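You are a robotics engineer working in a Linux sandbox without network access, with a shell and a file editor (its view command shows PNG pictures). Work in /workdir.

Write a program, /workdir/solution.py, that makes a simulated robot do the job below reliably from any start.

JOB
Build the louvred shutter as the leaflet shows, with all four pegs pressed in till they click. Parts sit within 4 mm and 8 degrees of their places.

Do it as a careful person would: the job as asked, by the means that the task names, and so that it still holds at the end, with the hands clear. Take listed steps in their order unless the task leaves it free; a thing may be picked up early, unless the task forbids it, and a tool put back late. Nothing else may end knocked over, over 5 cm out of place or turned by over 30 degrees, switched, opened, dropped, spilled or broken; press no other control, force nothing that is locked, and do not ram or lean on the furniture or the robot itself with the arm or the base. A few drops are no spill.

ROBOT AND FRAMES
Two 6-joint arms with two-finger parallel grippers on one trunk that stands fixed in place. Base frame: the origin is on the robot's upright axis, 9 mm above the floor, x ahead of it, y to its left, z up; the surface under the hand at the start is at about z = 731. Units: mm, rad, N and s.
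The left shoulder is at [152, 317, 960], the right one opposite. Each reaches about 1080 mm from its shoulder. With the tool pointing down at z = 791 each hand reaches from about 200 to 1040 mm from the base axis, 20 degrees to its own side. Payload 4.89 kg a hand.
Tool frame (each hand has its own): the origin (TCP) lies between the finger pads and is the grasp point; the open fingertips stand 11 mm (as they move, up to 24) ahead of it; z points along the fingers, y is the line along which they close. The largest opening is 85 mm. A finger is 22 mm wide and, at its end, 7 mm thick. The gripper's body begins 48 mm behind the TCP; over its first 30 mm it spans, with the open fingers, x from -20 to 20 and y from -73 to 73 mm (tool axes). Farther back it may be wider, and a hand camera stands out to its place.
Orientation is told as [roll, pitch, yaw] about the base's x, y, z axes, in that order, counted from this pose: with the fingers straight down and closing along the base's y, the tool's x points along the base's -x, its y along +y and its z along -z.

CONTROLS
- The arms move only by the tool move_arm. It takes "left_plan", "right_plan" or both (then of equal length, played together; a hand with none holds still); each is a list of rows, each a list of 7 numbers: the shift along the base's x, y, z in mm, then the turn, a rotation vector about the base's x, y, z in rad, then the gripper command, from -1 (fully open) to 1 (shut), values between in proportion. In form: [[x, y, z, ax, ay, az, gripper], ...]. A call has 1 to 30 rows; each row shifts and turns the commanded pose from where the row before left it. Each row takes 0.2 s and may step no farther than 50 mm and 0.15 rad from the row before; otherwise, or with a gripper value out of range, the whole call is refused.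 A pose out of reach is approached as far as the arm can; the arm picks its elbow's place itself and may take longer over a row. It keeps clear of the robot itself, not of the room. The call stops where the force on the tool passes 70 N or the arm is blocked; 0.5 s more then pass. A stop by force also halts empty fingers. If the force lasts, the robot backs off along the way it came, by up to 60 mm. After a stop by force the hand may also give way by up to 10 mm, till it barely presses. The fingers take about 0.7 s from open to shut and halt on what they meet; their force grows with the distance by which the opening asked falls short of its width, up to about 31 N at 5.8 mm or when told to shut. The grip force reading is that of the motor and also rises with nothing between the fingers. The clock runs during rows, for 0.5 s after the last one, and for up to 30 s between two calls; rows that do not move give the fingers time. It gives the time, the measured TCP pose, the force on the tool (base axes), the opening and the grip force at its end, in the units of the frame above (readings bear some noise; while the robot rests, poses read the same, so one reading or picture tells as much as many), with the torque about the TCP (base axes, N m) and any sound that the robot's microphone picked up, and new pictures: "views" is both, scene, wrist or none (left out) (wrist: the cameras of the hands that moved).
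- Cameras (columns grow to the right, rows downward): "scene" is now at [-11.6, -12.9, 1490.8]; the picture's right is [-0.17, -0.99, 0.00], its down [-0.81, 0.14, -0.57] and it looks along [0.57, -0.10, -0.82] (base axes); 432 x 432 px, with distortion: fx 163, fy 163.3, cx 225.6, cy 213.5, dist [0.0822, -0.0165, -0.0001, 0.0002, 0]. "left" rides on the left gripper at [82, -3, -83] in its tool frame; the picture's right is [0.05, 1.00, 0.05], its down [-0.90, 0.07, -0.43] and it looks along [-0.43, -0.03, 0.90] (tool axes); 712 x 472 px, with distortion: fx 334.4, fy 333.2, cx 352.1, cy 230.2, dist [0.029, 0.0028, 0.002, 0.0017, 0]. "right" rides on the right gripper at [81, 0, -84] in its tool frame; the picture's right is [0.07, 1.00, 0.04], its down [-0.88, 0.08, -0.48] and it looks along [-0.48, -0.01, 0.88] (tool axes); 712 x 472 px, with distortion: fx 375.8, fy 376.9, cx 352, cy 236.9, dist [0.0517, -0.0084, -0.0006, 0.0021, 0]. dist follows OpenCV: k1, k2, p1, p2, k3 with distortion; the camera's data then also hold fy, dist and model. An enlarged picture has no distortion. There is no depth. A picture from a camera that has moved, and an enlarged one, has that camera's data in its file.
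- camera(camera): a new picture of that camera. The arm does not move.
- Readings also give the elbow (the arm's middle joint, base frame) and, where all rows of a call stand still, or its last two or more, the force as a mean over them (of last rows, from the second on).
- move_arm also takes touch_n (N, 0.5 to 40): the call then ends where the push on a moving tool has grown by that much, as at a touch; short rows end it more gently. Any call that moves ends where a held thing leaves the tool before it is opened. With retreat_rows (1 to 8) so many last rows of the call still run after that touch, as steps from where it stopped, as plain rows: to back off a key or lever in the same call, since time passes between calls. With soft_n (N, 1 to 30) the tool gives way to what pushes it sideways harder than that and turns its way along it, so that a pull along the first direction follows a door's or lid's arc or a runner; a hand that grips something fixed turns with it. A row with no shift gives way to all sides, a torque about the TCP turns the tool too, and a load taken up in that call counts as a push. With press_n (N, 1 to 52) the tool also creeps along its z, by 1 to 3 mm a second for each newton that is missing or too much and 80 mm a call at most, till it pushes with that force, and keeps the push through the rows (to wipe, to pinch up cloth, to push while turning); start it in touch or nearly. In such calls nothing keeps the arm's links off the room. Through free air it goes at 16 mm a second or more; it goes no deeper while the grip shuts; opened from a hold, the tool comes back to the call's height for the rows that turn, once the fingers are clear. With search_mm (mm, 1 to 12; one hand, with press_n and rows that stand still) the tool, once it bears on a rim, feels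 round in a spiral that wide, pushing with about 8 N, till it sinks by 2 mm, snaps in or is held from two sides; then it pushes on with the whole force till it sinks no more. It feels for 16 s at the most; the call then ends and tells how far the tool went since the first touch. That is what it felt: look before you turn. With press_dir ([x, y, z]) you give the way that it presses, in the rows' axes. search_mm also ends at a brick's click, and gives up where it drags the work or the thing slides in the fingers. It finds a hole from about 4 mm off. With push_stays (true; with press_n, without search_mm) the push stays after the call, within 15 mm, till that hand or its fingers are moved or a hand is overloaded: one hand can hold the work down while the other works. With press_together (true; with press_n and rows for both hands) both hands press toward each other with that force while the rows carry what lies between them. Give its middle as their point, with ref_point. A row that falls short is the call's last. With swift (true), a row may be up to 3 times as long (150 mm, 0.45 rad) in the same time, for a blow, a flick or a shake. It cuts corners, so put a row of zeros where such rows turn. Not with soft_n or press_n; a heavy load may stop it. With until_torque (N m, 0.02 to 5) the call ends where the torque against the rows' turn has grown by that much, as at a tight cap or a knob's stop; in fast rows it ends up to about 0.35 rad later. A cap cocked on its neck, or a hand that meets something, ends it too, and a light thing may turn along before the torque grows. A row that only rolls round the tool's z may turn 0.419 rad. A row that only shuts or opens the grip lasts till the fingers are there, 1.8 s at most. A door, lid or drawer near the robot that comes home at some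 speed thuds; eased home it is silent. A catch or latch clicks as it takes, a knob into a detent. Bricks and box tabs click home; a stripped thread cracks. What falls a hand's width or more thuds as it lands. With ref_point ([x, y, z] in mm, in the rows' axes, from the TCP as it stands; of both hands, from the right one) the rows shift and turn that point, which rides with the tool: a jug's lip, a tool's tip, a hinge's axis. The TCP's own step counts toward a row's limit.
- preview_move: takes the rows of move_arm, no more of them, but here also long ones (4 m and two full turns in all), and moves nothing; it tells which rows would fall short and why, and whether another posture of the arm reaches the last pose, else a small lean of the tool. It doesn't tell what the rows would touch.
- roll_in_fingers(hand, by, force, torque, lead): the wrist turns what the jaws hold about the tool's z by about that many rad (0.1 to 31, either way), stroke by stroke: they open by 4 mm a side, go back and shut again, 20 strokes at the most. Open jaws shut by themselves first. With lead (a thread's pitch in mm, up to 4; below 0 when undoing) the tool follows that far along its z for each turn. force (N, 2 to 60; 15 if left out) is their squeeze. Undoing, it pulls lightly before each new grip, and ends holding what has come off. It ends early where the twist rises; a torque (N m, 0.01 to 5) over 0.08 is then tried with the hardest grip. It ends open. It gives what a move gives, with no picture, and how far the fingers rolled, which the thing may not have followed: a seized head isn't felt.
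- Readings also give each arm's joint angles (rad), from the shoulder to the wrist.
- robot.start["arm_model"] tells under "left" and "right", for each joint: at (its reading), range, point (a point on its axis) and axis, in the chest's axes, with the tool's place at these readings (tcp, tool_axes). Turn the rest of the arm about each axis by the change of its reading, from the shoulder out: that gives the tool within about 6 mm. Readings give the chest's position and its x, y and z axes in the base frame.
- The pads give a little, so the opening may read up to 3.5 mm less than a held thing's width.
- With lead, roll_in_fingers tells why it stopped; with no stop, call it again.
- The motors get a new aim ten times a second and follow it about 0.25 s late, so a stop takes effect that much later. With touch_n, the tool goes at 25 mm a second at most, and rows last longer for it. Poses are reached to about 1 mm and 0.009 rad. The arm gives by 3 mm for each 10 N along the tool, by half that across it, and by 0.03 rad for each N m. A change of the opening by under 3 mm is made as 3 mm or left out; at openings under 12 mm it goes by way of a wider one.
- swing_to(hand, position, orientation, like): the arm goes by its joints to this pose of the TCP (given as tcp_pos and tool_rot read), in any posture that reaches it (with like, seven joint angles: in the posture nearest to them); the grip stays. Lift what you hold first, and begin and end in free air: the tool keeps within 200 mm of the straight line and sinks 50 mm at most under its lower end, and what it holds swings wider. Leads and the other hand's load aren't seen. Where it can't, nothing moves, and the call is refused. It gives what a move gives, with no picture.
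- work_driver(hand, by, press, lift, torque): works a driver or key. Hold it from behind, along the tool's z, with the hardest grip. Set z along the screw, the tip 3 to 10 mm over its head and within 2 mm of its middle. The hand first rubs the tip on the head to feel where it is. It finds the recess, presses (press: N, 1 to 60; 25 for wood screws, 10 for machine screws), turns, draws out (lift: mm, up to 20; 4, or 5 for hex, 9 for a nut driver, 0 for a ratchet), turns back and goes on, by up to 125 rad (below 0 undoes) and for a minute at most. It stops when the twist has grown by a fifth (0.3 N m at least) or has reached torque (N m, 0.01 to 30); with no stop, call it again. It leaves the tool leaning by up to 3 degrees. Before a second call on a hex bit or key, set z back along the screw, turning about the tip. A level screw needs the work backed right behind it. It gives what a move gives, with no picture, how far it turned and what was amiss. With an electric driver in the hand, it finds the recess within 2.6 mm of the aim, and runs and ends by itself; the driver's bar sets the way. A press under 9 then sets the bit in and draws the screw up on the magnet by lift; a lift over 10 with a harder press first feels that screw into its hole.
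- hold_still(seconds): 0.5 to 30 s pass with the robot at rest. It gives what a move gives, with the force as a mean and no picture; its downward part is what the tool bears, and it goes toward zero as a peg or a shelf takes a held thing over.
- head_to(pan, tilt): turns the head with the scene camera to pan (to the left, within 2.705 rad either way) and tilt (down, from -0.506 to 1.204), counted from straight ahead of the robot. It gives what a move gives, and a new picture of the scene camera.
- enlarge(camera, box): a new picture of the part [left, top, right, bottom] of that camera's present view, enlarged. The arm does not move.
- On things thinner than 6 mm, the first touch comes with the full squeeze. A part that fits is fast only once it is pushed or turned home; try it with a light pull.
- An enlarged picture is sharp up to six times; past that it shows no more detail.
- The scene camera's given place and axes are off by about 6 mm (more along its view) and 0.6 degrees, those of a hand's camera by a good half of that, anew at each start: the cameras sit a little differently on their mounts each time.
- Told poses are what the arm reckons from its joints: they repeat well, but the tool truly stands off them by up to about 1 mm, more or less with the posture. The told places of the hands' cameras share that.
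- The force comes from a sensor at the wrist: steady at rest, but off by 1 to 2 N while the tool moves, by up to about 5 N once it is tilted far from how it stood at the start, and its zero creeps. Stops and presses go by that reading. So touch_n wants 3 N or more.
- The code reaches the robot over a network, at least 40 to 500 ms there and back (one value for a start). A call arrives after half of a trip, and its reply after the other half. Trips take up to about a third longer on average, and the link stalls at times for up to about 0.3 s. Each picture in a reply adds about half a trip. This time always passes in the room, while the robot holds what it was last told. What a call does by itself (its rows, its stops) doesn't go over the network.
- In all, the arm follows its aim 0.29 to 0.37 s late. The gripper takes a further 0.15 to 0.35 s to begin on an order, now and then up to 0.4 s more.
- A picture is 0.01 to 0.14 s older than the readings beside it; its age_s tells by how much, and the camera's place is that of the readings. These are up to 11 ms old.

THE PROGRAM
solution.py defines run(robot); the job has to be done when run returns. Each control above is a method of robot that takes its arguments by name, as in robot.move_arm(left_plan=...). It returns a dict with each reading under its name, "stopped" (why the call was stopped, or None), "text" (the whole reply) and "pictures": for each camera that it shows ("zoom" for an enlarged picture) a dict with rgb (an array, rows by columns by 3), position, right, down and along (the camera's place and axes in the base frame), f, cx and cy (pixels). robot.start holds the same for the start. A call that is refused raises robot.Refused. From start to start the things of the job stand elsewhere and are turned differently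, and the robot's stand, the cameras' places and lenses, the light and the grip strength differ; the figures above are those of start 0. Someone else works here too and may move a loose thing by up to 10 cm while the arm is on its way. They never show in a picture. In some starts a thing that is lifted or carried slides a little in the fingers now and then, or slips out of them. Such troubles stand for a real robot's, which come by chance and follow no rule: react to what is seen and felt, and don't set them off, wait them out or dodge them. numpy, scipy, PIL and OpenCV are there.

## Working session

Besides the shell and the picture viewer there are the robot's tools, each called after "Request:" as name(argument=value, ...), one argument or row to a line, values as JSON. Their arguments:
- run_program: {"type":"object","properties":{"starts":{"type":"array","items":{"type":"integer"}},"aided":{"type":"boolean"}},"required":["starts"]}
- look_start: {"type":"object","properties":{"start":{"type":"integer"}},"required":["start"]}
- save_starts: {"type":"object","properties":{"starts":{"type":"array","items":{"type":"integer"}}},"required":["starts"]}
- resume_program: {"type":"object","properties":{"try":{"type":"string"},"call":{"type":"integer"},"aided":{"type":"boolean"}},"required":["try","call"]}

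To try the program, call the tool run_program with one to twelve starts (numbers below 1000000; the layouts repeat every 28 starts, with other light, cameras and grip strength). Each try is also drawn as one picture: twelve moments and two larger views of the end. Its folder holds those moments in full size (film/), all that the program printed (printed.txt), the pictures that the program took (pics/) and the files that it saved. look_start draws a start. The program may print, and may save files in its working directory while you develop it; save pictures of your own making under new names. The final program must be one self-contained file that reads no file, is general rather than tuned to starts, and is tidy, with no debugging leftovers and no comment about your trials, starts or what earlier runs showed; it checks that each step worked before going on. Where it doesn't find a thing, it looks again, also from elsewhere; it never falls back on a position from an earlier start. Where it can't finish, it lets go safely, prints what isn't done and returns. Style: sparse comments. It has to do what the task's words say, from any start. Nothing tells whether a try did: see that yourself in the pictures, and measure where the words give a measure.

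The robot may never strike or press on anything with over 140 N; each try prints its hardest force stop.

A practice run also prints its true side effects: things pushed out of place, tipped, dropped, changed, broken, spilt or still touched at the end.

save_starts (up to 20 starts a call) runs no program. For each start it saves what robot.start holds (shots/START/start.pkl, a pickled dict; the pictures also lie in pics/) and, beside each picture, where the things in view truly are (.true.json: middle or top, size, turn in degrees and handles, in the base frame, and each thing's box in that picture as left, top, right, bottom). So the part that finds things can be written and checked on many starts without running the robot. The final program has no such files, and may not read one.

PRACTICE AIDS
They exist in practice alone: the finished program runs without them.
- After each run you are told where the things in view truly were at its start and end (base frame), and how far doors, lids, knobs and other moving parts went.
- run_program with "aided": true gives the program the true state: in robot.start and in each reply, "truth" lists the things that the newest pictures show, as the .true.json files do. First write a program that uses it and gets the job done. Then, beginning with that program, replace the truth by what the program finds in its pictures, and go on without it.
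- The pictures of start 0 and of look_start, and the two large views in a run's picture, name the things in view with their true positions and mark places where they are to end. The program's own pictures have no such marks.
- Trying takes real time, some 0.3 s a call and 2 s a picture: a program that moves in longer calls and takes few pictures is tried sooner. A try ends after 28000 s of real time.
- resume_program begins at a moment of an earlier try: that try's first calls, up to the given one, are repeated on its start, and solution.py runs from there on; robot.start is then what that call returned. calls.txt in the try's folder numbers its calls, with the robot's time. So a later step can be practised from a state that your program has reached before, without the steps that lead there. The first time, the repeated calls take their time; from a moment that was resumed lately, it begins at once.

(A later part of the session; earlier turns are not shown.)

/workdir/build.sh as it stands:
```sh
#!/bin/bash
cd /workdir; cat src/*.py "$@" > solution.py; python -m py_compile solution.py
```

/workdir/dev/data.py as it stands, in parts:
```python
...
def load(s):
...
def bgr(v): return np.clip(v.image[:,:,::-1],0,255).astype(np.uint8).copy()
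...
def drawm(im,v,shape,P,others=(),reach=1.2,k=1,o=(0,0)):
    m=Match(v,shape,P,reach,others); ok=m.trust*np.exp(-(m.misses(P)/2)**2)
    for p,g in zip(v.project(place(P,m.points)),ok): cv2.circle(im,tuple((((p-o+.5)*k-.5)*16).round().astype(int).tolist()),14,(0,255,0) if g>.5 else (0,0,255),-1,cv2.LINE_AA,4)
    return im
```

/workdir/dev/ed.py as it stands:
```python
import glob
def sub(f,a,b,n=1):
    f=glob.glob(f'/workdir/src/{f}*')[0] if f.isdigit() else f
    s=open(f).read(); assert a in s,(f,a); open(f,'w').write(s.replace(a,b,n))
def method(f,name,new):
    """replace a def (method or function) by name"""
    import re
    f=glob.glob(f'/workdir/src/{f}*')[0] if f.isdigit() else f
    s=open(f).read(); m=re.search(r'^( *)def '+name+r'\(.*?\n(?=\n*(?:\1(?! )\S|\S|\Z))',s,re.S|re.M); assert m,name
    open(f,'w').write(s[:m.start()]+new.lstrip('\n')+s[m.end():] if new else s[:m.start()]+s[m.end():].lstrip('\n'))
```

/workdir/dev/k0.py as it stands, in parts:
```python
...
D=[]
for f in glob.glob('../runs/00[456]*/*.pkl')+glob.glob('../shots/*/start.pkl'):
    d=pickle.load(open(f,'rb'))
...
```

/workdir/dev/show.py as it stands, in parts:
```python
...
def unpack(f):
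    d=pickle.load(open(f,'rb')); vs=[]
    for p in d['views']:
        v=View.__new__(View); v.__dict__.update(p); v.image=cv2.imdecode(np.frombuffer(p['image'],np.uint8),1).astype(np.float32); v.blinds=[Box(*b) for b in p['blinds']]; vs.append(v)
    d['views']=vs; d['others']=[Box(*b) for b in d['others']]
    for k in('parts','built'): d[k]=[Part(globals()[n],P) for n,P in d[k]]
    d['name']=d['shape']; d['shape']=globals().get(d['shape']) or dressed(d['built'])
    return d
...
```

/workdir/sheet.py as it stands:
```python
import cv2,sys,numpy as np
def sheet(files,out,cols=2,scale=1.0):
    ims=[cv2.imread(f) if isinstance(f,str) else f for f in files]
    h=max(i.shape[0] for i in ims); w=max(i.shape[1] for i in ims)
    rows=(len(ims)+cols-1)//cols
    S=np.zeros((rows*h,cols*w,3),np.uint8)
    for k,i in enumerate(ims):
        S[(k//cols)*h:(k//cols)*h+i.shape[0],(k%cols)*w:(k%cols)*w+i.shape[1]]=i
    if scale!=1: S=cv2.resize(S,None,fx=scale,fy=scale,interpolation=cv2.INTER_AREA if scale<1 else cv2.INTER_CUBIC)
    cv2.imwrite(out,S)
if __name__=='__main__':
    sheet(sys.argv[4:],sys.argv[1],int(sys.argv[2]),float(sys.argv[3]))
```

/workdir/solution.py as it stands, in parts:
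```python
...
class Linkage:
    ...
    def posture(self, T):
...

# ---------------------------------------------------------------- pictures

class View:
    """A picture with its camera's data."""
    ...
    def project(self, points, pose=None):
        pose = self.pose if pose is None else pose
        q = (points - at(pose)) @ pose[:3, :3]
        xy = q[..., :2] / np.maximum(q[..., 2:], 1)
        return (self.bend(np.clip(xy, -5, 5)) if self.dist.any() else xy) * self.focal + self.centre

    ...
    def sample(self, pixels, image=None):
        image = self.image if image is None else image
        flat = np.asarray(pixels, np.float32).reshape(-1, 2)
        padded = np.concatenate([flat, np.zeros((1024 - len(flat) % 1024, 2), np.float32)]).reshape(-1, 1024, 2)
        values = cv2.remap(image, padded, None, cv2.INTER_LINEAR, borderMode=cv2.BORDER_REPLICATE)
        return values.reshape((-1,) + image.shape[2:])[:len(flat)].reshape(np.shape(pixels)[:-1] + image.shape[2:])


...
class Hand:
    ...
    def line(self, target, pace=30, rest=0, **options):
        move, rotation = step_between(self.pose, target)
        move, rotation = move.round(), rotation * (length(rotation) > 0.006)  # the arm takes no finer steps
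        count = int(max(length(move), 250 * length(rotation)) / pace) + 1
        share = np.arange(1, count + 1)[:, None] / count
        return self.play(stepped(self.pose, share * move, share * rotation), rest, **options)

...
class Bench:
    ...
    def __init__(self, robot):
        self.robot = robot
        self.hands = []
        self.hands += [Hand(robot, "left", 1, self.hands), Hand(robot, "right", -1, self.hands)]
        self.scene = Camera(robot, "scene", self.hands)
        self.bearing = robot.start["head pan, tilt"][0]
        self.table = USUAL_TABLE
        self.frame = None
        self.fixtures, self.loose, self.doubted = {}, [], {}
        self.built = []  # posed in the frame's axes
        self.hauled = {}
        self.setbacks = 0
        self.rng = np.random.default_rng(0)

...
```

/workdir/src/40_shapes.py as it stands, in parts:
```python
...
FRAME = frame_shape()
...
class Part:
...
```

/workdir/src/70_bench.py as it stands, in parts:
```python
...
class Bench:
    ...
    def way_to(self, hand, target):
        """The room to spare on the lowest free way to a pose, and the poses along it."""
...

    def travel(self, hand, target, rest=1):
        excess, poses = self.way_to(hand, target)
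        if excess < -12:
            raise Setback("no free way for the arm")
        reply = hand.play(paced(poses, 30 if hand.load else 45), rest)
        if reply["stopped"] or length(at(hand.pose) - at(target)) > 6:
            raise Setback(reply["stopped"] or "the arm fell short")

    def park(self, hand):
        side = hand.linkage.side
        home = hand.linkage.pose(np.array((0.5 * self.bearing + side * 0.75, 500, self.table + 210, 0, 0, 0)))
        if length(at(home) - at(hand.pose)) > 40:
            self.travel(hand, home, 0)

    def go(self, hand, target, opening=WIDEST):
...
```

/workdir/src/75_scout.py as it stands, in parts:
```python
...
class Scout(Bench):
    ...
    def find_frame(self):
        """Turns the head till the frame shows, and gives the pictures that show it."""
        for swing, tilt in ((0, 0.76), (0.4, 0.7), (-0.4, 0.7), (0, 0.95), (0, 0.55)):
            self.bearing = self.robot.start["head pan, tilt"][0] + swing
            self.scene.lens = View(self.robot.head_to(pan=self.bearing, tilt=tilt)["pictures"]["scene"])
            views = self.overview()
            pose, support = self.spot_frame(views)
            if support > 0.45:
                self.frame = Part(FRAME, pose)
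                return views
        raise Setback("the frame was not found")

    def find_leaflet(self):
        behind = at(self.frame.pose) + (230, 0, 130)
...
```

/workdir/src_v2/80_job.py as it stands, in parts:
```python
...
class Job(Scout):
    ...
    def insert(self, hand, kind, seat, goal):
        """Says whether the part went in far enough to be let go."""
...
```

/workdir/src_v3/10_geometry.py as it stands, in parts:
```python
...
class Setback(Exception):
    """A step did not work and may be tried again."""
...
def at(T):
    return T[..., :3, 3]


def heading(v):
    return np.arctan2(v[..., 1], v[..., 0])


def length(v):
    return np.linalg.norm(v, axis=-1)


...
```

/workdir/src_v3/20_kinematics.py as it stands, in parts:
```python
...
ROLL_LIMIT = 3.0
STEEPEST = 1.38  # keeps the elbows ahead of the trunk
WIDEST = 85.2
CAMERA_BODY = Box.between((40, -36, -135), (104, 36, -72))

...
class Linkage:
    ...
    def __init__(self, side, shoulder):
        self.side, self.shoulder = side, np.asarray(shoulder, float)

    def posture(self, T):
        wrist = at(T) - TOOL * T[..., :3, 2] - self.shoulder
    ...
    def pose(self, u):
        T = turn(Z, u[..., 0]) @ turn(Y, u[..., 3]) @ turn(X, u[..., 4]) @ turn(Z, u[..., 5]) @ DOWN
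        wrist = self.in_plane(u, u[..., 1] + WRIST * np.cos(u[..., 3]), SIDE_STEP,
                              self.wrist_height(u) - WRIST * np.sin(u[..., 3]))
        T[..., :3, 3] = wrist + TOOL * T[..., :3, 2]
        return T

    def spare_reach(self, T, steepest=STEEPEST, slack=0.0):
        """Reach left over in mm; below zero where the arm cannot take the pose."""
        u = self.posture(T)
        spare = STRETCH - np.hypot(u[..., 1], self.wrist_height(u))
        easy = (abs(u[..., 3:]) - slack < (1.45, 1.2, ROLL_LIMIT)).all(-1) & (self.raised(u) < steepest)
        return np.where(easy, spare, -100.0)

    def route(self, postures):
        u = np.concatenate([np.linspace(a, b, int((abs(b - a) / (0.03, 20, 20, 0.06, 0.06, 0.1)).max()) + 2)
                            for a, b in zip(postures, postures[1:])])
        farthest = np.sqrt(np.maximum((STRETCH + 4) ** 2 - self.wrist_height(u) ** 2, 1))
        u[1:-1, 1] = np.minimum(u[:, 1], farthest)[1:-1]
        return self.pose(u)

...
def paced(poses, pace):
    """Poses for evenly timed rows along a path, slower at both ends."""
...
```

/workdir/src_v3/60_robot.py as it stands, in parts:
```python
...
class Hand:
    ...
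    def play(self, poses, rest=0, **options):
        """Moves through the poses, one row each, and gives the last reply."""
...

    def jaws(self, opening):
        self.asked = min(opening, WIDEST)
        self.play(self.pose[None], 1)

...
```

View /workdir/v/a.png

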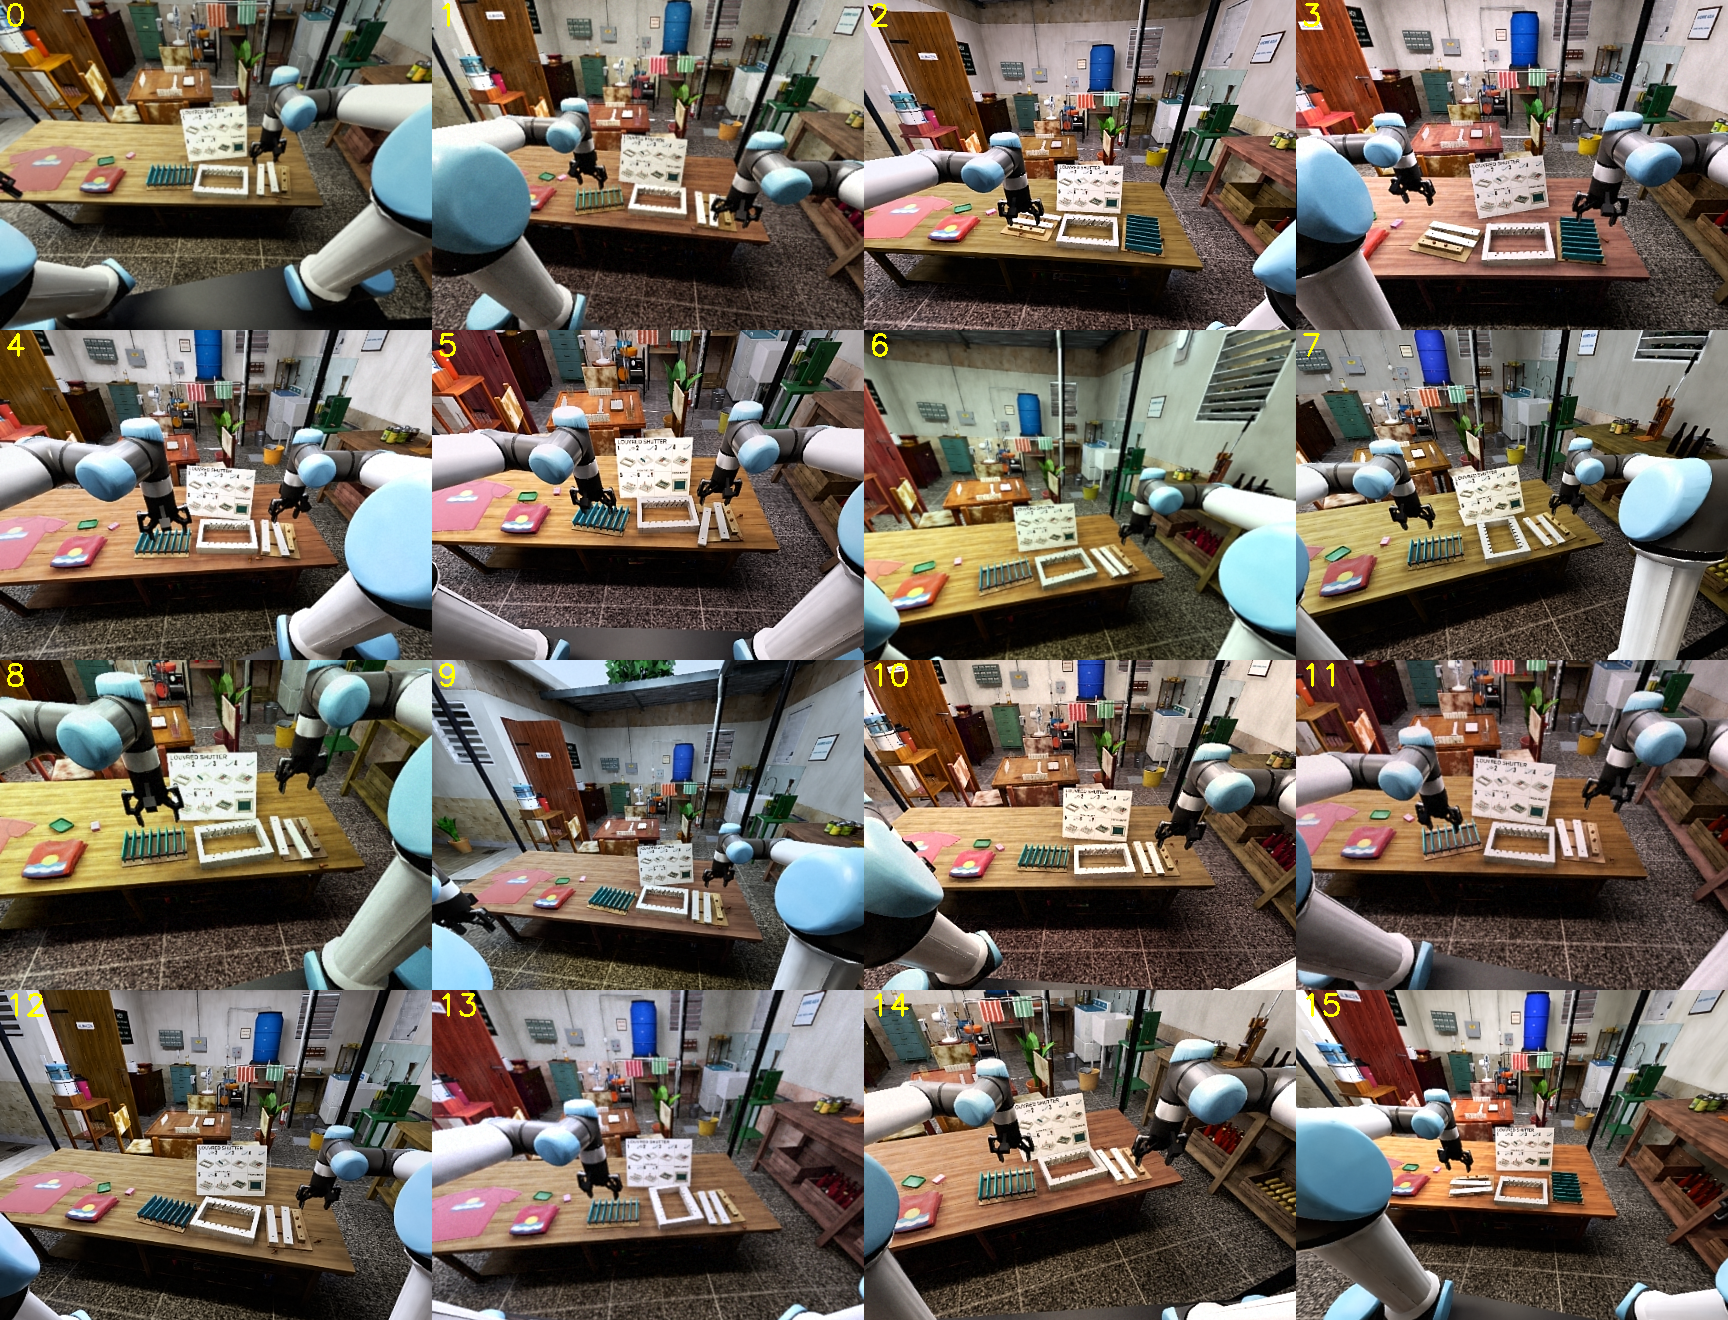

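```bash
cd /workdir && cat > dev/t18.py <<'EOF'
import sys,pickle,json,numpy as np,cv2
sys.path.insert(0,'.')
from solution import *
from sheet import sheet
import glob,os
rows=[]
for d in glob.glob('shots/*/start.pkl'):
    n=int(d.split('/')[1])
    s=pickle.load(open(d,'rb'))
    t=json.load(open(f'shots/{n}/pics/000_scene.true.json'))
    fr=[x for x in t['things'] if 'frame' in x['name']]
    if not fr: continue
    hs=[]
    class R: start=s
    hs+=[Hand(R,'left',1,hs),Hand(R,'right',-1,hs)]
    u=[h.linkage.posture(h.pose) for h in hs]
    rows.append((fr[0]['centre'][1],n%28,n,fr[0]['centre'][0],s['head pan, tilt'][0],u,s))
rows.sort(key=lambda r:(-r[0],r[2]))
ims=[];seen=set()
for y,l,n,x,pan,u,s in rows:
    print(l,n,x,y,round(np.arctan2(y,x),2),pan,'L',u[0][:3].round(2),'R',u[1][:3].round(2))
    if l not in seen:
        seen.add(l)
        v=View(s['pictures']['scene'])
        g=np.stack([*np.meshgrid(np.arange(1100,500,-3.),np.arange(0,-900,-3.),indexing='ij'),np.full((200,300),735.)],-1)
        im=v.sample(v.project(g)).astype(np.uint8)[...,::-1].copy()
        for k in range(0,900,100): cv2.line(im,(k//3,190),(k//3,200),(0,255,255))
        for k in range(0,600,100): cv2.line(im,(0,k//3),(8,k//3),(0,255,255))
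        cv2.putText(im,f'{l}: {y:.0f}',(150,25),0,.7,(0,255,255),2)
        ims.append(im)
sheet(ims[:16],'v/a.png',4,1.3)
EOF
python3 dev/t18.py
```

```text
17 17 821.0 239.0 0.28 0.325 L [2.9000e-01 3.9048e+02 1.0308e+03] R [-5.4000e-01  4.1108e+02  1.0210e+03]
1 1 887.0 226.0 0.25 0.342 L [3.0000e-01 3.6209e+02 1.0561e+03] R [3.3000e-01 4.6456e+02 1.0245e+03]
1 29 887.0 226.0 0.25 0.25 L [2.6000e-01 3.7002e+02 1.0717e+03] R [2.2000e-01 5.4875e+02 1.0236e+03]
1 57 887.0 226.0 0.25 0.314 L [4.6000e-01 4.1437e+02 1.0504e+03] R [-5.6000e-01  5.4153e+02  1.0209e+03]
1 337 887.0 226.0 0.25 0.281 L [  1.11 274.98 993.5 ] R [-6.6000e-01  1.3447e+02  1.0470e+03]
3 3 734.0 147.0 0.2 0.162 L [3.9000e-01 4.4080e+02 1.0505e+03] R [3.1000e-01 4.5247e+02 1.0944e+03]
20 76 780.0 142.0 0.18 0.105 L [1.4000e-01 3.1069e+02 1.0799e+03] R [3.8000e-01 4.8561e+02 1.0669e+03]
20 20 780.0 141.0 0.18 0.152 L [1.4000e-01 4.7749e+02 1.0726e+03] R [1.8000e-01 4.5757e+02 1.0021e+03]
20 48 780.0 141.0 0.18 0.129 L [2.4000e-01 4.7081e+02 1.0058e+03] R [3.2000e-01 5.5564e+02 1.0045e+03]
20 1000 780.0 141.0 0.18 0.169 L [4.0000e-02 4.2677e+02 1.0407e+03] R [1.7000e-01 4.5868e+02 1.1097e+03]
15 15 801.0 105.0 0.13 0.162 L [1.8000e-01 4.1924e+02 1.0527e+03] R [-7.3000e-01  2.6582e+02  1.1020e+03]
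15 43 801.0 105.0 0.13 0.176 L [-1.0000e-02  3.7312e+02  1.0269e+03] R [1.7000e-01 5.1228e+02 1.0641e+03]
15 71 801.0 105.0 0.13 0.23 L [2.5000e-01 4.0438e+02 1.0893e+03] R [1.6000e-01 4.4052e+02 1.0736e+03]
15 99 801.0 105.0 0.13 0.202 L [1.1000e-01 5.5023e+02 9.9650e+02] R [-7.4000e-01  2.6189e+02  1.0937e+03]
15 155 801.0 105.0 0.13 0.262 L [-3.0000e-02  3.3530e+02  1.0831e+03] R [2.9000e-01 4.4403e+02 1.0810e+03]
15 183 801.0 105.0 0.13 0.201 L [2.0000e-01 3.9037e+02 1.0718e+03] R [3.3000e-01 4.6558e+02 1.0952e+03]
11 11 741.0 91.0 0.12 0.194 L [1.2000e-01 3.3244e+02 1.0107e+03] R [1.8000e-01 5.1980e+02 1.0714e+03]
27 27 837.0 62.0 0.07 0.077 L [-1.2000e-01  3.6977e+02  1.0667e+03] R [6.0000e-02 4.6058e+02 9.9390e+02]
24 24 805.0 39.0 0.05 0.166 L [3.0000e-02 4.6488e+02 1.1031e+03] R [1.200e-01 5.050e+02 1.049e+03]
13 13 833.0 24.0 0.03 0.147 L [-4.0000e-02  3.3759e+02  1.0783e+03] R [-8.3000e-01  2.5715e+02  1.0350e+03]
13 41 833.0 24.0 0.03 0.054 L [3.0000e-02 5.5294e+02 9.9350e+02] R [5.0000e-02 5.4279e+02 1.0219e+03]
13 69 833.0 24.0 0.03 0.077 L [-3.0000e-02  4.8101e+02  1.0766e+03] R [2.4000e-01 4.2110e+02 1.0926e+03]
13 97 833.0 24.0 0.03 0.077 L [1.3000e-01 3.9942e+02 1.0132e+03] R [7.0000e-02 4.3181e+02 1.0835e+03]
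13 153 833.0 24.0 0.03 0.122 L [-1.0000e-02  3.8129e+02  9.9400e+02] R [1.8000e-01 3.9564e+02 9.8950e+02]
21 21 870.0 -9.0 -0.01 -0.007 L [-6.0000e-02  4.3750e+02  1.0994e+03] R [-6.0000e-02  5.3761e+02  1.0253e+03]
21 1001 870.0 -9.0 -0.01 0.094 L [-8.0000e-02  4.9800e+02  1.0123e+03] R [-8.8000e-01  2.6238e+02  1.0174e+03]
6 6 807.0 -14.0 -0.02 -0.047 L [8.8000e-01 2.6199e+02 1.0159e+03] R [-5.0000e-02  4.5990e+02  1.0767e+03]
12 12 833.0 -25.0 -0.03 0.03 L [8.9000e-01 2.5338e+02 1.0017e+03] R [-1.1000e-01  4.8035e+02  9.9690e+02]
7 7 830.0 -34.0 -0.04 -0.065 L [2.0000e-02 4.4963e+02 1.0394e+03] R [-5.000e-02  5.560e+02  9.977e+02]
7 35 830.0 -34.0 -0.04 0.026 L [-9.0000e-02  4.0654e+02  1.0704e+03] R [4.0000e-02 4.5844e+02 1.0778e+03]
16 16 815.0 -40.0 -0.05 -0.009 L [-1.0000e-02  5.0348e+02  1.0050e+03] R [-3.0000e-02  4.0872e+02  1.0535e+03]
26 26 848.0 -40.0 -0.05 -0.056 L [-1.1000e-01  5.0097e+02  1.0059e+03] R [3.0000e-02 4.1330e+02 1.0857e+03]
16 44 815.0 -40.0 -0.05 -0.037 L [-1.9000e-01  4.4653e+02  1.0360e+03] R [9.0000e-02 3.5708e+02 1.0951e+03]
14 14 886.0 -42.0 -0.05 -0.063 L [-2.0000e-01  4.9030e+02  1.0435e+03] R [3.0000e-02 3.3227e+02 1.1032e+03]
10 10 812.0 -49.0 -0.06 0.063 L [8.3000e-01 2.6584e+02 1.0167e+03] R [2.0000e-02 3.9540e+02 1.0795e+03]
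19 19 846.0 -55.0 -0.06 -0.068 L [-3.0000e-02  4.5592e+02  1.0955e+03] R [-1.0000e-01  5.0784e+02  1.0092e+03]
9 65 888.0 -63.0 -0.07 -0.152 L [-7.0000e-02  4.6645e+02  1.0447e+03] R [5.0000e-02 4.9708e+02 1.0521e+03]
9 149 888.0 -63.0 -0.07 -0.002 L [8.3000e-01 2.6597e+02 1.0102e+03] R [-1.8000e-01  4.6828e+02  1.0893e+03]
9 177 888.0 -63.0 -0.07 0.005 L [8.4000e-01 2.6162e+02 1.0085e+03] R [3.0000e-02 4.7174e+02 1.0022e+03]
9 205 888.0 -63.0 -0.07 -0.017 L [   0.   499.3 1054.3] R [-1.5000e-01  4.8332e+02  1.0169e+03]
2 2 844.0 -66.0 -0.08 -0.021 L [-1.9000e-01  4.3766e+02  1.0665e+03] R [-9.5000e-01  2.5923e+02  9.9940e+02]
2 30 844.0 -66.0 -0.08 0.021 L [-6.0000e-02  5.0741e+02  1.0498e+03] R [1.1000e-01 3.6716e+02 1.0593e+03]
2 58 844.0 -66.0 -0.08 -0.143 L [-1.3000e-01  4.9016e+02  1.0740e+03] R [-4.0000e-02  4.7035e+02  1.0830e+03]
5 5 794.0 -71.0 -0.09 0.031 L [-1.7000e-01  3.8926e+02  1.0162e+03] R [1.0000e-01 4.4510e+02 1.0083e+03]
25 25 847.0 -78.0 -0.09 0.058 L [-1.1000e-01  4.5792e+02  1.0950e+03] R [-1.7000e-01  4.9720e+02  1.0872e+03]
22 22 788.0 -88.0 -0.11 -0.106 L [8.000e-01 2.585e+02 9.955e+02] R [-2.0000e-02  4.2718e+02  1.0899e+03]
22 1002 788.0 -88.0 -0.11 -0.028 L [-2.4000e-01  4.2053e+02  1.0768e+03] R [2.0000e-02 5.0942e+02 1.0257e+03]
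9 9 829.0 -103.0 -0.12 -0.054 L [7.9000e-01 2.6123e+02 1.0617e+03] R [-1.0000e-01  4.8245e+02  1.0191e+03]
9 37 829.0 -103.0 -0.12 -0.086 L [-1.7000e-01  4.5543e+02  1.0668e+03] R [7.0000e-02 4.0256e+02 1.0044e+03]
9 93 829.0 -103.0 -0.12 -0.091 L [-1.7000e-01  4.8123e+02  1.0478e+03] R [-1.0000e-01  4.0280e+02  1.0075e+03]
23 23 805.0 -105.0 -0.13 -0.054 L [-1.6000e-01  4.2575e+02  1.0964e+03] R [-1.2000e-01  4.0175e+02  1.0033e+03]
23 51 805.0 -105.0 -0.13 -0.122 L [-3.5000e-01  4.7177e+02  1.0552e+03] R [-5.0000e-02  5.0323e+02  1.0428e+03]
23 79 805.0 -105.0 -0.13 -0.063 L [-2.3000e-01  4.1803e+02  1.0406e+03] R [-1.8000e-01  4.4135e+02  1.0256e+03]
23 107 805.0 -105.0 -0.13 -0.115 L [-2.9000e-01  4.9732e+02  1.0394e+03] R [-9.0000e-02  4.0310e+02  1.0154e+03]
0 0 745.0 -117.0 -0.16 -0.171 L [7.3000e-01 2.6050e+02 1.1072e+03] R [   0.    397.33 1020.8 ]
0 28 745.0 -117.0 -0.16 -0.047 L [-3.1000e-01  4.5577e+02  1.0542e+03] R [-2.2000e-01  3.5354e+02  1.0571e+03]
0 56 745.0 -117.0 -0.16 -0.084 L [-3.3000e-01  4.6184e+02  1.0806e+03] R [-2.4000e-01  3.5303e+02  1.0372e+03]
18 18 806.0 -168.0 -0.21 -0.086 L [-3.1000e-01  4.5680e+02  1.0962e+03] R [-1.3000e-01  5.4419e+02  1.0248e+03]
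18 46 806.0 -168.0 -0.21 -0.073 L [-3.8000e-01  4.8610e+02  1.0931e+03] R [-1.2000e-01  4.6531e+02  1.0475e+03]
18 74 806.0 -168.0 -0.21 -0.093 L [-2.5000e-01  4.7812e+02  1.0834e+03] R [-2.8000e-01  3.4599e+02  1.0400e+03]
18 102 806.0 -168.0 -0.21 -0.079 L [-3.8000e-01  4.8667e+02  1.0864e+03] R [-1.1000e-01  3.7929e+02  1.0603e+03]
18 158 806.0 -168.0 -0.21 -0.003 L [7.0000e-01 2.6345e+02 1.1043e+03] R [-2.9000e-01  3.8037e+02  1.0810e+03]
18 186 806.0 -168.0 -0.21 -0.117 L [-3.6000e-01  4.7844e+02  1.0794e+03] R [-1.1000e-01  4.0409e+02  1.0201e+03]
8 8 765.0 -219.0 -0.28 -0.244 L [-4.3000e-01  5.0968e+02  1.0897e+03] R [-1.8000e-01  4.2563e+02  1.1037e+03]
4 4 764.0 -314.0 -0.39 -0.314 L [-5.8000e-01  4.8543e+02  1.1011e+03] R [-3.8000e-01  3.1921e+02  1.0432e+03]
```

View /workdir/v/a.png

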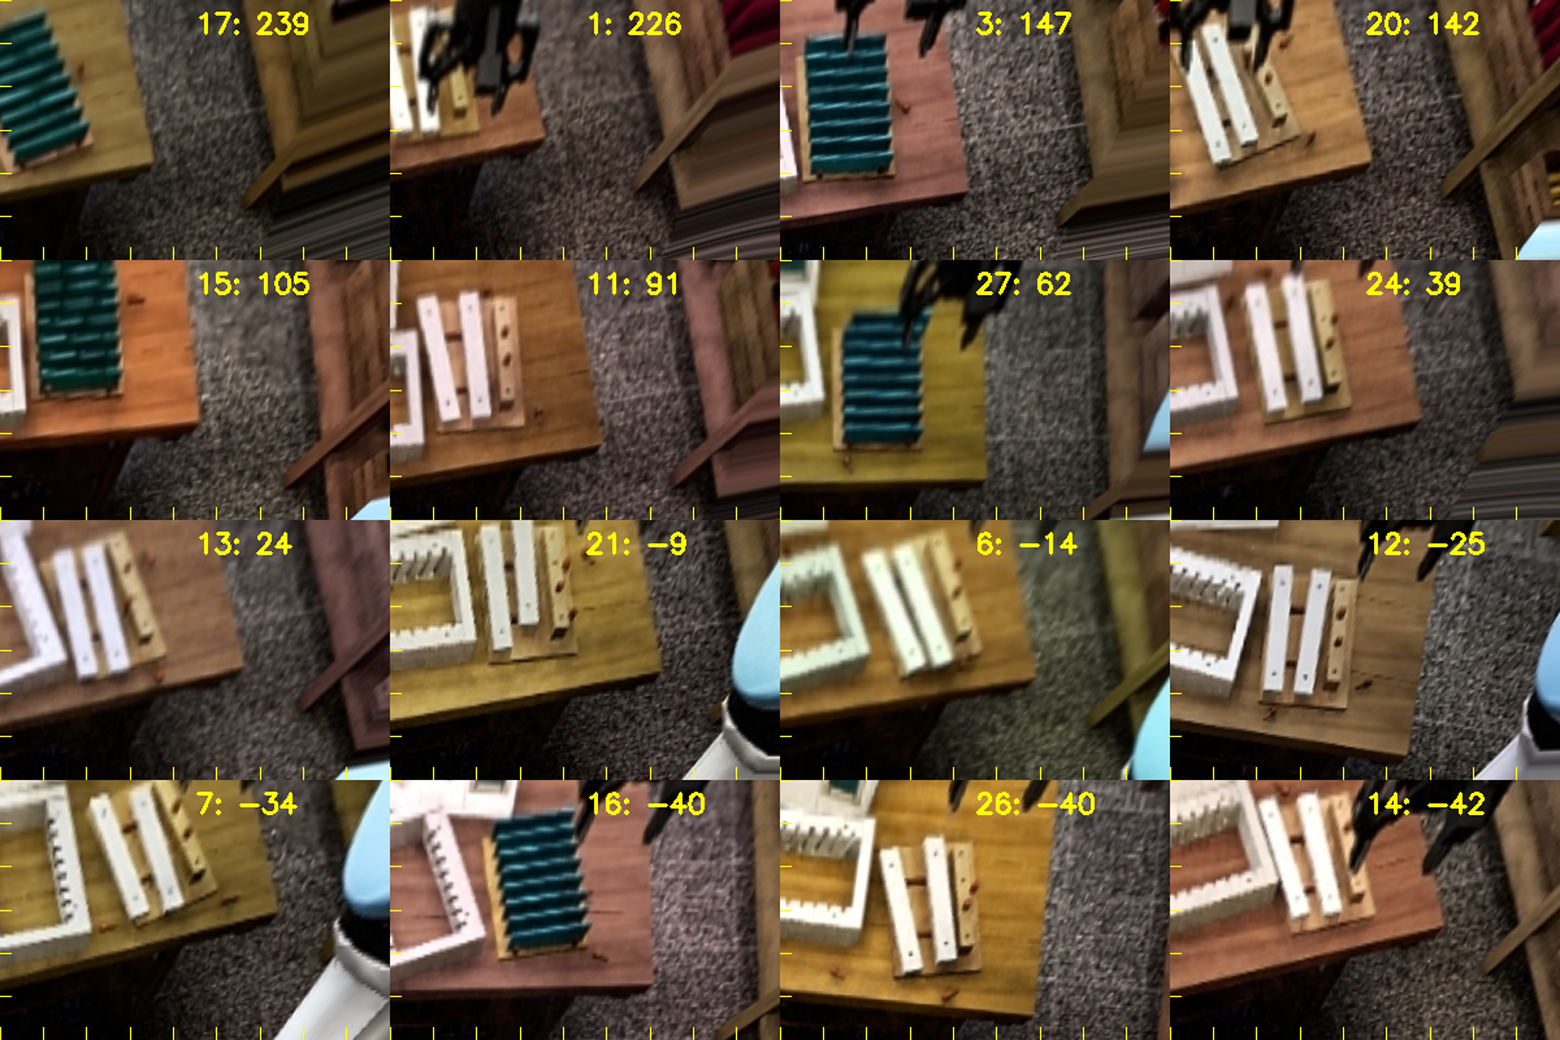

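```bash
cd /workdir && cp -r src src_v4 && python3 - <<'EOF'
import sys; sys.path.insert(0,'dev')
from ed import *
sub('20','''STEEPEST = 1.38  # keeps the elbows ahead of the trunk
''','''STEEPEST = 1.38  # keeps the elbows ahead of the trunk
SECTOR = 0.7  # keeps the arms near the work and off whatever stands beside the robot
''')
sub('20','''        self.side, self.shoulder = side, np.asarray(shoulder, float)
''','''        self.side, self.shoulder = side, np.asarray(shoulder, float)
        self.outmost = 0.45
''')
sub('20','''        return np.where(easy, spare, -100.0)''','''        return np.where(easy & (self.side * u[..., 0] - slack < self.outmost), spare, -100.0)''')
sub('60','''    def jaws(self, opening):''','''    def swing_in(self):
        linkage, now = self.linkage, self.linkage.posture(self.pose)
        if linkage.side * now[0] > linkage.outmost + 0.03:
            self.play(paced(linkage.route([now, np.r_[linkage.side * linkage.outmost, now[1:]]]), 25))

    def jaws(self, opening):''')
method('70','travel','''    def travel(self, hand, target, rest=1):
        hand.swing_in()
        excess, poses = self.way_to(hand, target)
        if excess < -12:
            raise Setback("no free way for the arm")
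        reply = hand.play(paced(poses, 30 if hand.load else 45), rest)
        if "forearm" in (reply["stopped"] or ""):
            hand.linkage.outmost -= 0.15
        if reply["stopped"] or length(at(hand.pose) - at(target)) > 6:
            raise Setback(reply["stopped"] or "the arm fell short")
''')
method('70','park','''    def park(self, hand):
        linkage = hand.linkage
        home = linkage.pose(np.array((linkage.side * (linkage.outmost - 0.05), 500, self.table + 210, 0, 0, 0)))
        if length(at(home) - at(hand.pose)) > 40:
            self.travel(hand, home, 0)
''')
sub('75','''                self.frame = Part(FRAME, pose)
                return views
''','''                self.frame = Part(FRAME, pose)
                for linkage in (hand.linkage for hand in self.hands):
                    linkage.outmost = max(linkage.outmost, SECTOR + linkage.side * heading(at(pose)))
                return
''')
sub('75','''"""Turns the head till the frame shows, and gives the pictures that show it."""''','''"""Turns the head till the frame shows."""''')
EOF
./build.sh dev/debug.py; cat dev/debug.py dev/xdrop.py
```

```text
import time as _time, pickle as _pickle, traceback as _tb, sys as _sys
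np.set_printoptions(precision=1,suppress=True,linewidth=220)
_f=open('log.txt','w'); _t0=_time.time(); _S=dict(n=0,clock=0,job=None,pic=0,truth=None,depth=0)
def LOG(*a): print(f"[{_S['n']} {_S['clock']:.0f}s r{_time.time()-_t0:.0f}]",*a,file=_f,flush=True)
_NAMES={id(v):k for k,v in list(globals().items()) if isinstance(v,(Solid,Turned))}
def _pose(T): return f"{at(T)} r{np.degrees(Rotation.from_matrix(T[:3,:3]).as_rotvec())}"
class _Spy:
    def __init__(s,r): s._r=r; s.start=r.start; s.Refused=r.Refused
    def __getattr__(s,name):
        f=getattr(s._r,name)
        def call(**k):
            rep=f(**k); _S['n']+=1; _S['clock']=rep.get('clock',_S['clock'])
            if 'truth' in rep and rep.get('pictures'): _S['truth']=rep['truth']
            odd=[l for l in rep['text'].split('\n') if not l.startswith(('clock','left','right','chest','head','stopped'))] if name=='move_arm' else []
            if rep.get('stopped') or odd:
                h='left' if 'left_plan' in k else 'right'
                LOG('  !',h,(rep.get('stopped') or '').replace('the force on the tool changed by as much as was asked; the commanded pose now lies on the row\'s line, as far along as the tool got','touch')[:200],odd or '','F',rep.get(h+'_contact_force'),'op',rep.get(h+'_opening'))
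            return rep
        return call
_fit=fit
_WHO=set(Job.__dict__)|set(Scout.__dict__)
def fit(views,shape,pose,spread,reach=6,others=()):
    P,sup=_fit(views,shape,pose,spread,reach,others); who=_sys._getframe(1).f_code.co_name
    if who in _WHO and not who.startswith('spot_'): _note(who,views,shape,pose,P,sup,others); _S['sup']=sup; _S['P0']=pose
    return P,sup
_best=best_fit
def best_fit(views,shape,poses,spread,reach,others=(),*a):
    poses=list(poses); P,sup=_best(views,shape,poses,spread,reach,others,*a); who=_sys._getframe(1).f_code.co_name
    if P is not None and who in _WHO and who!='spot_slats': _note(who,views,shape,poses[0],P,sup,others)
    return P,sup
def _pack(v): return dict(v.__dict__,image=cv2.imencode('.jpg',v.image.astype(np.uint8),[1,97,cv2.IMWRITE_JPEG_SAMPLING_FACTOR,0x111111])[1].tobytes(),blinds=[(b.pose,b.half) for b in v.blinds])
def _note(who,views,shape,pose,P,sup,others):
    nm=_NAMES.get(id(shape),'WORK'); tr=''
    c=[t for t in _S['truth'] or [] if t['name'].endswith(nm.lower())]
    if c: tr='true '+str(min((place(inv(P),np.array(t['centre'])) for t in c),key=length))
    if who in('calibrate','spot_frame','find_leaflet','find_board') and sup>.5: return
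    LOG('  fit',who,nm,f'{sup:.2f}','d',_pose(inv(pose)@P),tr); j=_S['job']
    _pickle.dump(dict(who=who,shape=nm,views=[_pack(v) for v in views],pose=pose,P=P,sup=sup,others=[(b.pose,b.half) for b in others],truth=_S['truth'],table=j.table,
        parts=[(_NAMES[id(p.shape)],p.pose) for p in j.parts()],built=[(_NAMES[id(p.shape)],p.pose) for p in j.built],hands=[(h.pose,h.opening,h.hold if h.load else None) for h in j.hands]),open(f"f{_S['n']:03d}_{who}.pkl",'wb'))
def _wrap(cls,name,after):
    f=getattr(cls,name,None)
    if not f: return
    def g(self,*a,**k):
        try: r=f(self,*a,**k)
        except (Setback,_S['Refused']) as e:
            if not getattr(e,'told',0): LOG('SETBACK' if not isinstance(e,OutOfSight) else 'unseen',name,e); e.told=1
            raise
        t=after(self,r,*a,**k)
        if t is not None: LOG(name,t)
        return r
    setattr(cls,name,g)
def _feel(h,r,T,*a,**k):
    j=_S['job']; return f"left {at(T)-at(h.pose)} F{h.force}"+(f" load {at(inv(j.frame.pose)@h.pose@h.hold)}" if h.load else '')
def _tilt(T): return f'tilt {np.degrees(np.arccos(-T[2,2])):.0f} cam {T[:3,0]}'
_wrap(Hand,'feel',_feel)
_wrap(Hand,'play',lambda h,r,*a,**k:f"PRESS {at(h.pose)} F{h.force} op {h.opening} "+str({q:r[q] for q in r if not q.startswith(('left','right','chest','head','text','truth','pictures','clock'))}) if 'press_n' in k else None)
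_wrap(Hand,'jaws',lambda h,r,o:f'{h.name} {o:.0f} -> {h.opening} at {at(h.pose)} {_tilt(h.pose)}')
_wrap(Bench,'__init__',lambda j,r,*a:_S.update(job=j))
_wrap(Job,'survey',lambda j,r:f"{_pose(j.frame.pose)} loose {[_NAMES[id(p.shape)][:2] for p in j.loose]} {[_NAMES[id(k)] for k in j.fixtures]}")
_wrap(Job,'find',lambda j,r,sh:f"{_NAMES[id(sh)]} missing {j.missing(sh)} "+' '.join(str(at(p.pose).round().astype(int)) for p in j.of_kind(sh)))
_wrap(Job,'plan_pick',lambda j,r,kind,seats:f"{r[0].name} {at(r[1].pose)} grasp {r[2]} {at(kind.grasps[r[2]])} w{kind.widths[r[2]]} {_tilt(r[1].pose@kind.grasps[r[2]])}")
_wrap(Job,'plan_handover',lambda j,r,*a:f"{_pose(r[0])} {r[1:]}")
_wrap(Job,'fill',lambda j,r:f"DONE {len(j.built)}")
_wrap(Job,'haul',lambda j,r,p,m:f"{_NAMES[id(p.shape)]} {m} -> {j.hauled[p]}")
def _stray(j,r,views,shape,near):
    P=r if r is not None else shift(j.above(near,0)); _note('stray',views,shape,shift(j.above(near,0)),P,_fit(views,shape,P,np.full(6,1e-3),1.2,j.boxes())[1],j.boxes()); return 'none' if r is None else _pose(r)
_wrap(Job,'stray',_stray)
for _n in('travel','grip','peer','pick','bring','regroup','withdraw'): _wrap(Job,_n,lambda *a,**k:None)
_run=run
def run(robot):
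    _S['Refused']=robot.Refused
    try: _run(_Spy(robot))
    except Exception: LOG(_tb.format_exc()); print('EXC',_tb.format_exc()[-150:])
    LOG('end')


# practice only: lets go of some parts in mid-carry, to exercise the recovery
_D=dict(left=None,rng=None)
_take0,_play0=Hand.take,Hand.play
def _take(self,part,width):
    _take0(self,part,width)
    if _D['rng'] is None: _D['rng']=np.random.default_rng(int(abs(self.camera.lens.focal[0])*1000))
    if _sys._getframe(1).f_code.co_name=='pick' and _S['job'].setbacks<2:
        _D['left']=int(_D['rng'].integers(3,20)) if _D['rng'].random()<{SLAT:.27,STRIP:.5,PEG:.35}[part.shape] else None
def _play(self,poses,rest=0,**k):
    if self.load and _D['left'] is not None:
        if 'touch_n' in k: _D['left']=None
        elif len(poses)>=_D['left']:
            n,_D['left']=_D['left'],None
            _play0(self,poses[:n]); LOG('DROP',_NAMES[id(self.load)],at(self.pose@self.hold)-_S['job'].table*Z)
            self.release(5); self.jaws(0); self.lost_at=at(self.pose)
            raise Setback('let go for practice')
        else: _D['left']-=len(poses)
    return _play0(self,poses,rest,**k)
Hand.take,Hand.play=_take,_play
```

```bash
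cd /workdir && for s in 336 344 345; do echo "=== $s"; grep -E "SETBACK|DROP|slip|left the tool" runs/020_start$s/log.txt | cut -c1-170 | awk '!s[$0]++' | head -24; done
```

```text
=== 336
[145 304s r413] SETBACK bring the frame does not show where it was
[193 394s r546]   ! right stopped in row 6 (right hand): the held thing left the tool; the commanded pose is now the measured one  F [-0.1, -0.7, 1.6] op 0.0
[193 394s r546] SETBACK play a part slipped from the fingers
[213 437s r595] DROP SLAT [836.2 142.3  80.3]
[215 440s r597] SETBACK pick let go for practice
[293 590s r807] DROP STRIP [ 726.2 -440.5   64.8]
[295 594s r810] SETBACK pick let go for practice
[325 658s r893] DROP STRIP [ 737.6 -340.4  105.2]
[327 661s r897] SETBACK travel let go for practice
[371 750s r1023] SETBACK pick the strip is not where it was
[394 793s r1074] SETBACK grip the fingers met something
[417 835s r1133] SETBACK grip the grip missed
[431 858s r1174] SETBACK plan_pick no strip can be gripped
[444 882s r1212] SETBACK plan_pick no strip can be gripped
[457 906s r1247] SETBACK plan_pick no strip can be gripped
[470 930s r1280] SETBACK plan_pick no strip can be gripped
[483 956s r1311] SETBACK plan_pick no strip can be gripped
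[496 980s r1341] SETBACK plan_pick no strip can be gripped
[509 1007s r1377] SETBACK plan_pick no strip can be gripped
=== 344
[115 258s r335] DROP SLAT [834.9  69.1  89.8]
[117 262s r338] SETBACK pick let go for practice
[150 342s r431] DROP SLAT [850.1 179.1 176.4]
[152 345s r435] SETBACK travel let go for practice
[204 472s r589] DROP SLAT [834.8  62.6  62.5]
[206 476s r592] SETBACK pick let go for practice
[361 828s r1074]   ! right stopped in row 14 (right hand): the held thing left the tool; the commanded pose is now the measured one  F [0.8, -0.2, 0.5] op 0.0
[361 828s r1074] SETBACK play a part slipped from the fingers
[398 907s r1180] DROP STRIP [ 740.2 -436.9  105. ]
[400 911s r1183] SETBACK travel let go for practice
[453 1024s r1320] DROP STRIP [ 776.2 -405.8  108.8]
[455 1028s r1324] SETBACK travel let go for practice
[468 1050s r1352] SETBACK plan_pick no strip can be gripped
[481 1076s r1381] SETBACK plan_pick no strip can be gripped
[494 1104s r1412] SETBACK plan_pick no strip can be gripped
[507 1131s r1445] SETBACK plan_pick no strip can be gripped
[520 1158s r1477] SETBACK plan_pick no strip can be gripped
[533 1186s r1517] SETBACK plan_pick no strip can be gripped
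[546 1213s r1547] SETBACK plan_pick no strip can be gripped
[559 1243s r1583] SETBACK plan_pick no strip can be gripped
[572 1270s r1617] SETBACK plan_pick no strip can be gripped
=== 345
[151 306s r474] SETBACK bring the slat did not go in
[209 444s r673] SETBACK fill the slat does not sit in its place
[266 564s r850]   ! left stopped in row 7 (left hand): the held thing left the tool; the commanded pose is now the measured one  F [0.2, -1.1, -1.6] op 0.0
[266 564s r850] SETBACK play a part slipped from the fingers
[297 629s r943] DROP SLAT [966.8 398.6  98.4]
[299 632s r946] SETBACK travel let go for practice
[325 688s r1016] SETBACK pick the slat is not where it was
[380 821s r1228] SETBACK plan_pick no slat can be gripped
[420 902s r1332]   ! left stopped in row 2 (left hand): the held thing left the tool; the commanded pose is now the measured one  F [2.4, 0.6, 0.8] op 9.2
[421 904s r1333] SETBACK grip the grip missed
[467 1022s r1483] SETBACK plan_pick no slat can be gripped
[482 1050s r1525] SETBACK pick the slat is not where it was
[498 1089s r1565] SETBACK pick the slat is not where it was
[531 1152s r1656] SETBACK plan_pick no slat can be gripped
[621 1334s r1891] DROP STRIP [ 812.3 -330.1   84.5]
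[623 1337s r1893] SETBACK travel let go for practice
[670 1418s r1995] DROP STRIP [ 835.7 -263.   275.5]
[672 1421s r1998] SETBACK travel let go for practice
[733 1547s r2163] SETBACK plan_pick no strip was found
[793 1683s r2323] SETBACK plan_pick no strip was found
[854 1823s r2480] SETBACK plan_pick no strip was found
[916 1976s r2646] SETBACK plan_pick no strip was found
[978 2127s r2811] SETBACK plan_pick no strip was found
[1039 2264s r2967] SETBACK plan_pick no strip was found
```

```bash
cd /workdir && cat dev/show.py dev/t16.py; for s in 336 344 345 341 351 350; do ls runs/020_start$s/*.pkl | tail -3; done; ls runs/020_start336/film
```

```text
"""show.py out.png scale pkl... : overlays of dumped fits"""
import sys; sys.path.insert(0,'/workdir/dev')
from data import *
def unpack(f):
    d=pickle.load(open(f,'rb')); vs=[]
    for p in d['views']:
        v=View.__new__(View); v.__dict__.update(p); v.image=cv2.imdecode(np.frombuffer(p['image'],np.uint8),1).astype(np.float32); v.blinds=[Box(*b) for b in p['blinds']]; vs.append(v)
    d['views']=vs; d['others']=[Box(*b) for b in d['others']]
    for k in('parts','built'): d[k]=[Part(globals()[n],P) for n,P in d[k]]
    d['name']=d['shape']; d['shape']=globals().get(d['shape']) or dressed(d['built'])
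    return d
if __name__=='__main__':
    ims=[]
    for f in sys.argv[3:]:
        d=unpack(f)
        for v in d['views']:
            im=bgr(v)
            try: drawm(im,v,d['shape'],d['P'],d['others'])
            except Exception as e: print(e)
            cv2.putText(im,f[-28:]+f" {d['sup']:.2f}",(5,18),0,.55,(0,255,255),2); ims.append(im)
    sheet(ims,sys.argv[1],2 if len(ims)<5 else 3,float(sys.argv[2]))
"""check_tray / find_board on dumped views; upside-down pegs"""
import sys; sys.path.insert(0,'/workdir/dev')
from show import *
import time
def job(d):
    r=type('R',(),dict(start=pickle.load(open('shots/0/start.pkl','rb')),Refused=KeyError))(); j=Job(r); j.table=d['table']; j.frame=[p for p in d['parts'] if p.shape is FRAME][0]; j.built=d['built']; j.doubted={}
    j.fixtures={p.shape:p for p in d['parts'] if p.shape in(RACK,TRAY,LEAFLET)}
    j.loose=[p for p in d['parts'][:len(d['parts'])-len(d['built'])] if p.shape in(SLAT,STRIP,PEG)]
    return j
def tray(r):
    f=sorted(glob.glob(r+'/f*find_strips.pkl'))[1:2]
    if not f: return
    f=f[0]; d=unpack(f); j=job(d); j.loose.append(Part(STRIP,d['P']))
    if TRAY not in j.fixtures: return print(f,'no tray')
    sups=[]; n=j.note; j.note=lambda sh,fo,l:(sups.extend(s for _,s in fo),n(sh,fo,l)); j.check_tray(d['views'])
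    out=[]
    for p in j.of_kind(STRIP):
        keep=j.loose; j.loose=[q for q in keep if q.shape is PEG or q is p]
        c=np.array([j.taking(h,STRIPS,p) for h in j.hands]); out.append(f'{np.isfinite(c).sum()} c{c.min():.1f}'); j.loose=keep
    print(f[5:22],len(j.of_kind(PEG)),np.sort(sups)[::-1][:4],out,flush=True)
def peg(f):
    d=unpack(f); pose=d['pose']; views=d['views']; ray=unit(at(pose)-at(views[0].pose)); pose=shift(36*ray)@pose
    P,s=best_fit(views,PEG,[shift(k*ray)@shift(head(pose))@DOWN@shift(-11*Z) for k in range(-36,49,6)],(6,6,6,.25,.25,FIXED),4,d['others'])
    vis=np.mean([v.sees(place(d['P'],KNOB.hull),d['others']) for v in views])
    if s>d['sup']-.15 or vis<.8: print(f[5:],f"{d['sup']:.2f} flipped {s:.2f} vis {vis:.2f} zz {d['P'][2,2]:.1f}",flush=True)
if __name__=='__main__':
    from multiprocessing import Pool
    P=Pool(2)
    if 't' in sys.argv[1]: P.map(tray,sorted(glob.glob('runs/01[78]*')),1)
    if 'p' in sys.argv[1]: P.map(peg,sorted(glob.glob('runs/018*/f*confirm_peg.pkl')),1)
runs/020_start336/f500_sitting.pkl
runs/020_start336/f509_check_tray.pkl
runs/020_start336/f509_find_strips.pkl
runs/020_start344/f563_sitting.pkl
runs/020_start344/f572_check_tray.pkl
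runs/020_start344/f572_find_strips.pkl
runs/020_start345/f982_fit_frame.pkl
runs/020_start345/f982_sitting.pkl
runs/020_start345/f998_stray.pkl
runs/020_start341/f704_sitting.pkl
runs/020_start341/f723_stray.pkl
runs/020_start341/f728_pick.pkl
runs/020_start351/f667_sitting.pkl
runs/020_start351/f687_stray.pkl
runs/020_start351/f698_stray.pkl
runs/020_start350/f340_fit_frame.pkl
runs/020_start350/f341_check_hold.pkl
runs/020_start350/f343_measure_hold.pkl
00_0s.png
01_37s.png
02_65s.png
03_116s.png
04_174s.png
05_249s.png
06_316s.png
07_446s.png
08_619s.png
09_814s.png
10_904s.png
11_1013s.png
```

```bash
cd /workdir && cat > dev/one.py <<'EOF'
"""one.py out.png cols scale pkl:viewindex ... : one view of each dump"""
import sys; sys.path.insert(0,'/workdir/dev')
from show import *
ims=[]
for a in sys.argv[4:]:
    f,k=a.split(':'); d=unpack(f); v=d['views'][int(k)]; im=bgr(v)
    try: drawm(im,v,d['shape'],d['P'],d['others'])
    except Exception as e: print(e)
    cv2.putText(im,f[-28:]+f" {d['sup']:.2f}",(5,18),0,.55,(0,255,255),2); ims.append(im)
sheet(ims,sys.argv[1],int(sys.argv[2]),float(sys.argv[3]))
EOF
R=runs/020_start; python3 dev/one.py v/a.png 2 1 ${R}336/f509_find_strips.pkl:0 ${R}344/f572_find_strips.pkl:0 ${R}345/f998_stray.pkl:2 ${R}341/f723_stray.pkl:2 ${R}351/f698_stray.pkl:2 ${R}350/f343_measure_hold.pkl:0
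```

```text
(no output)
```

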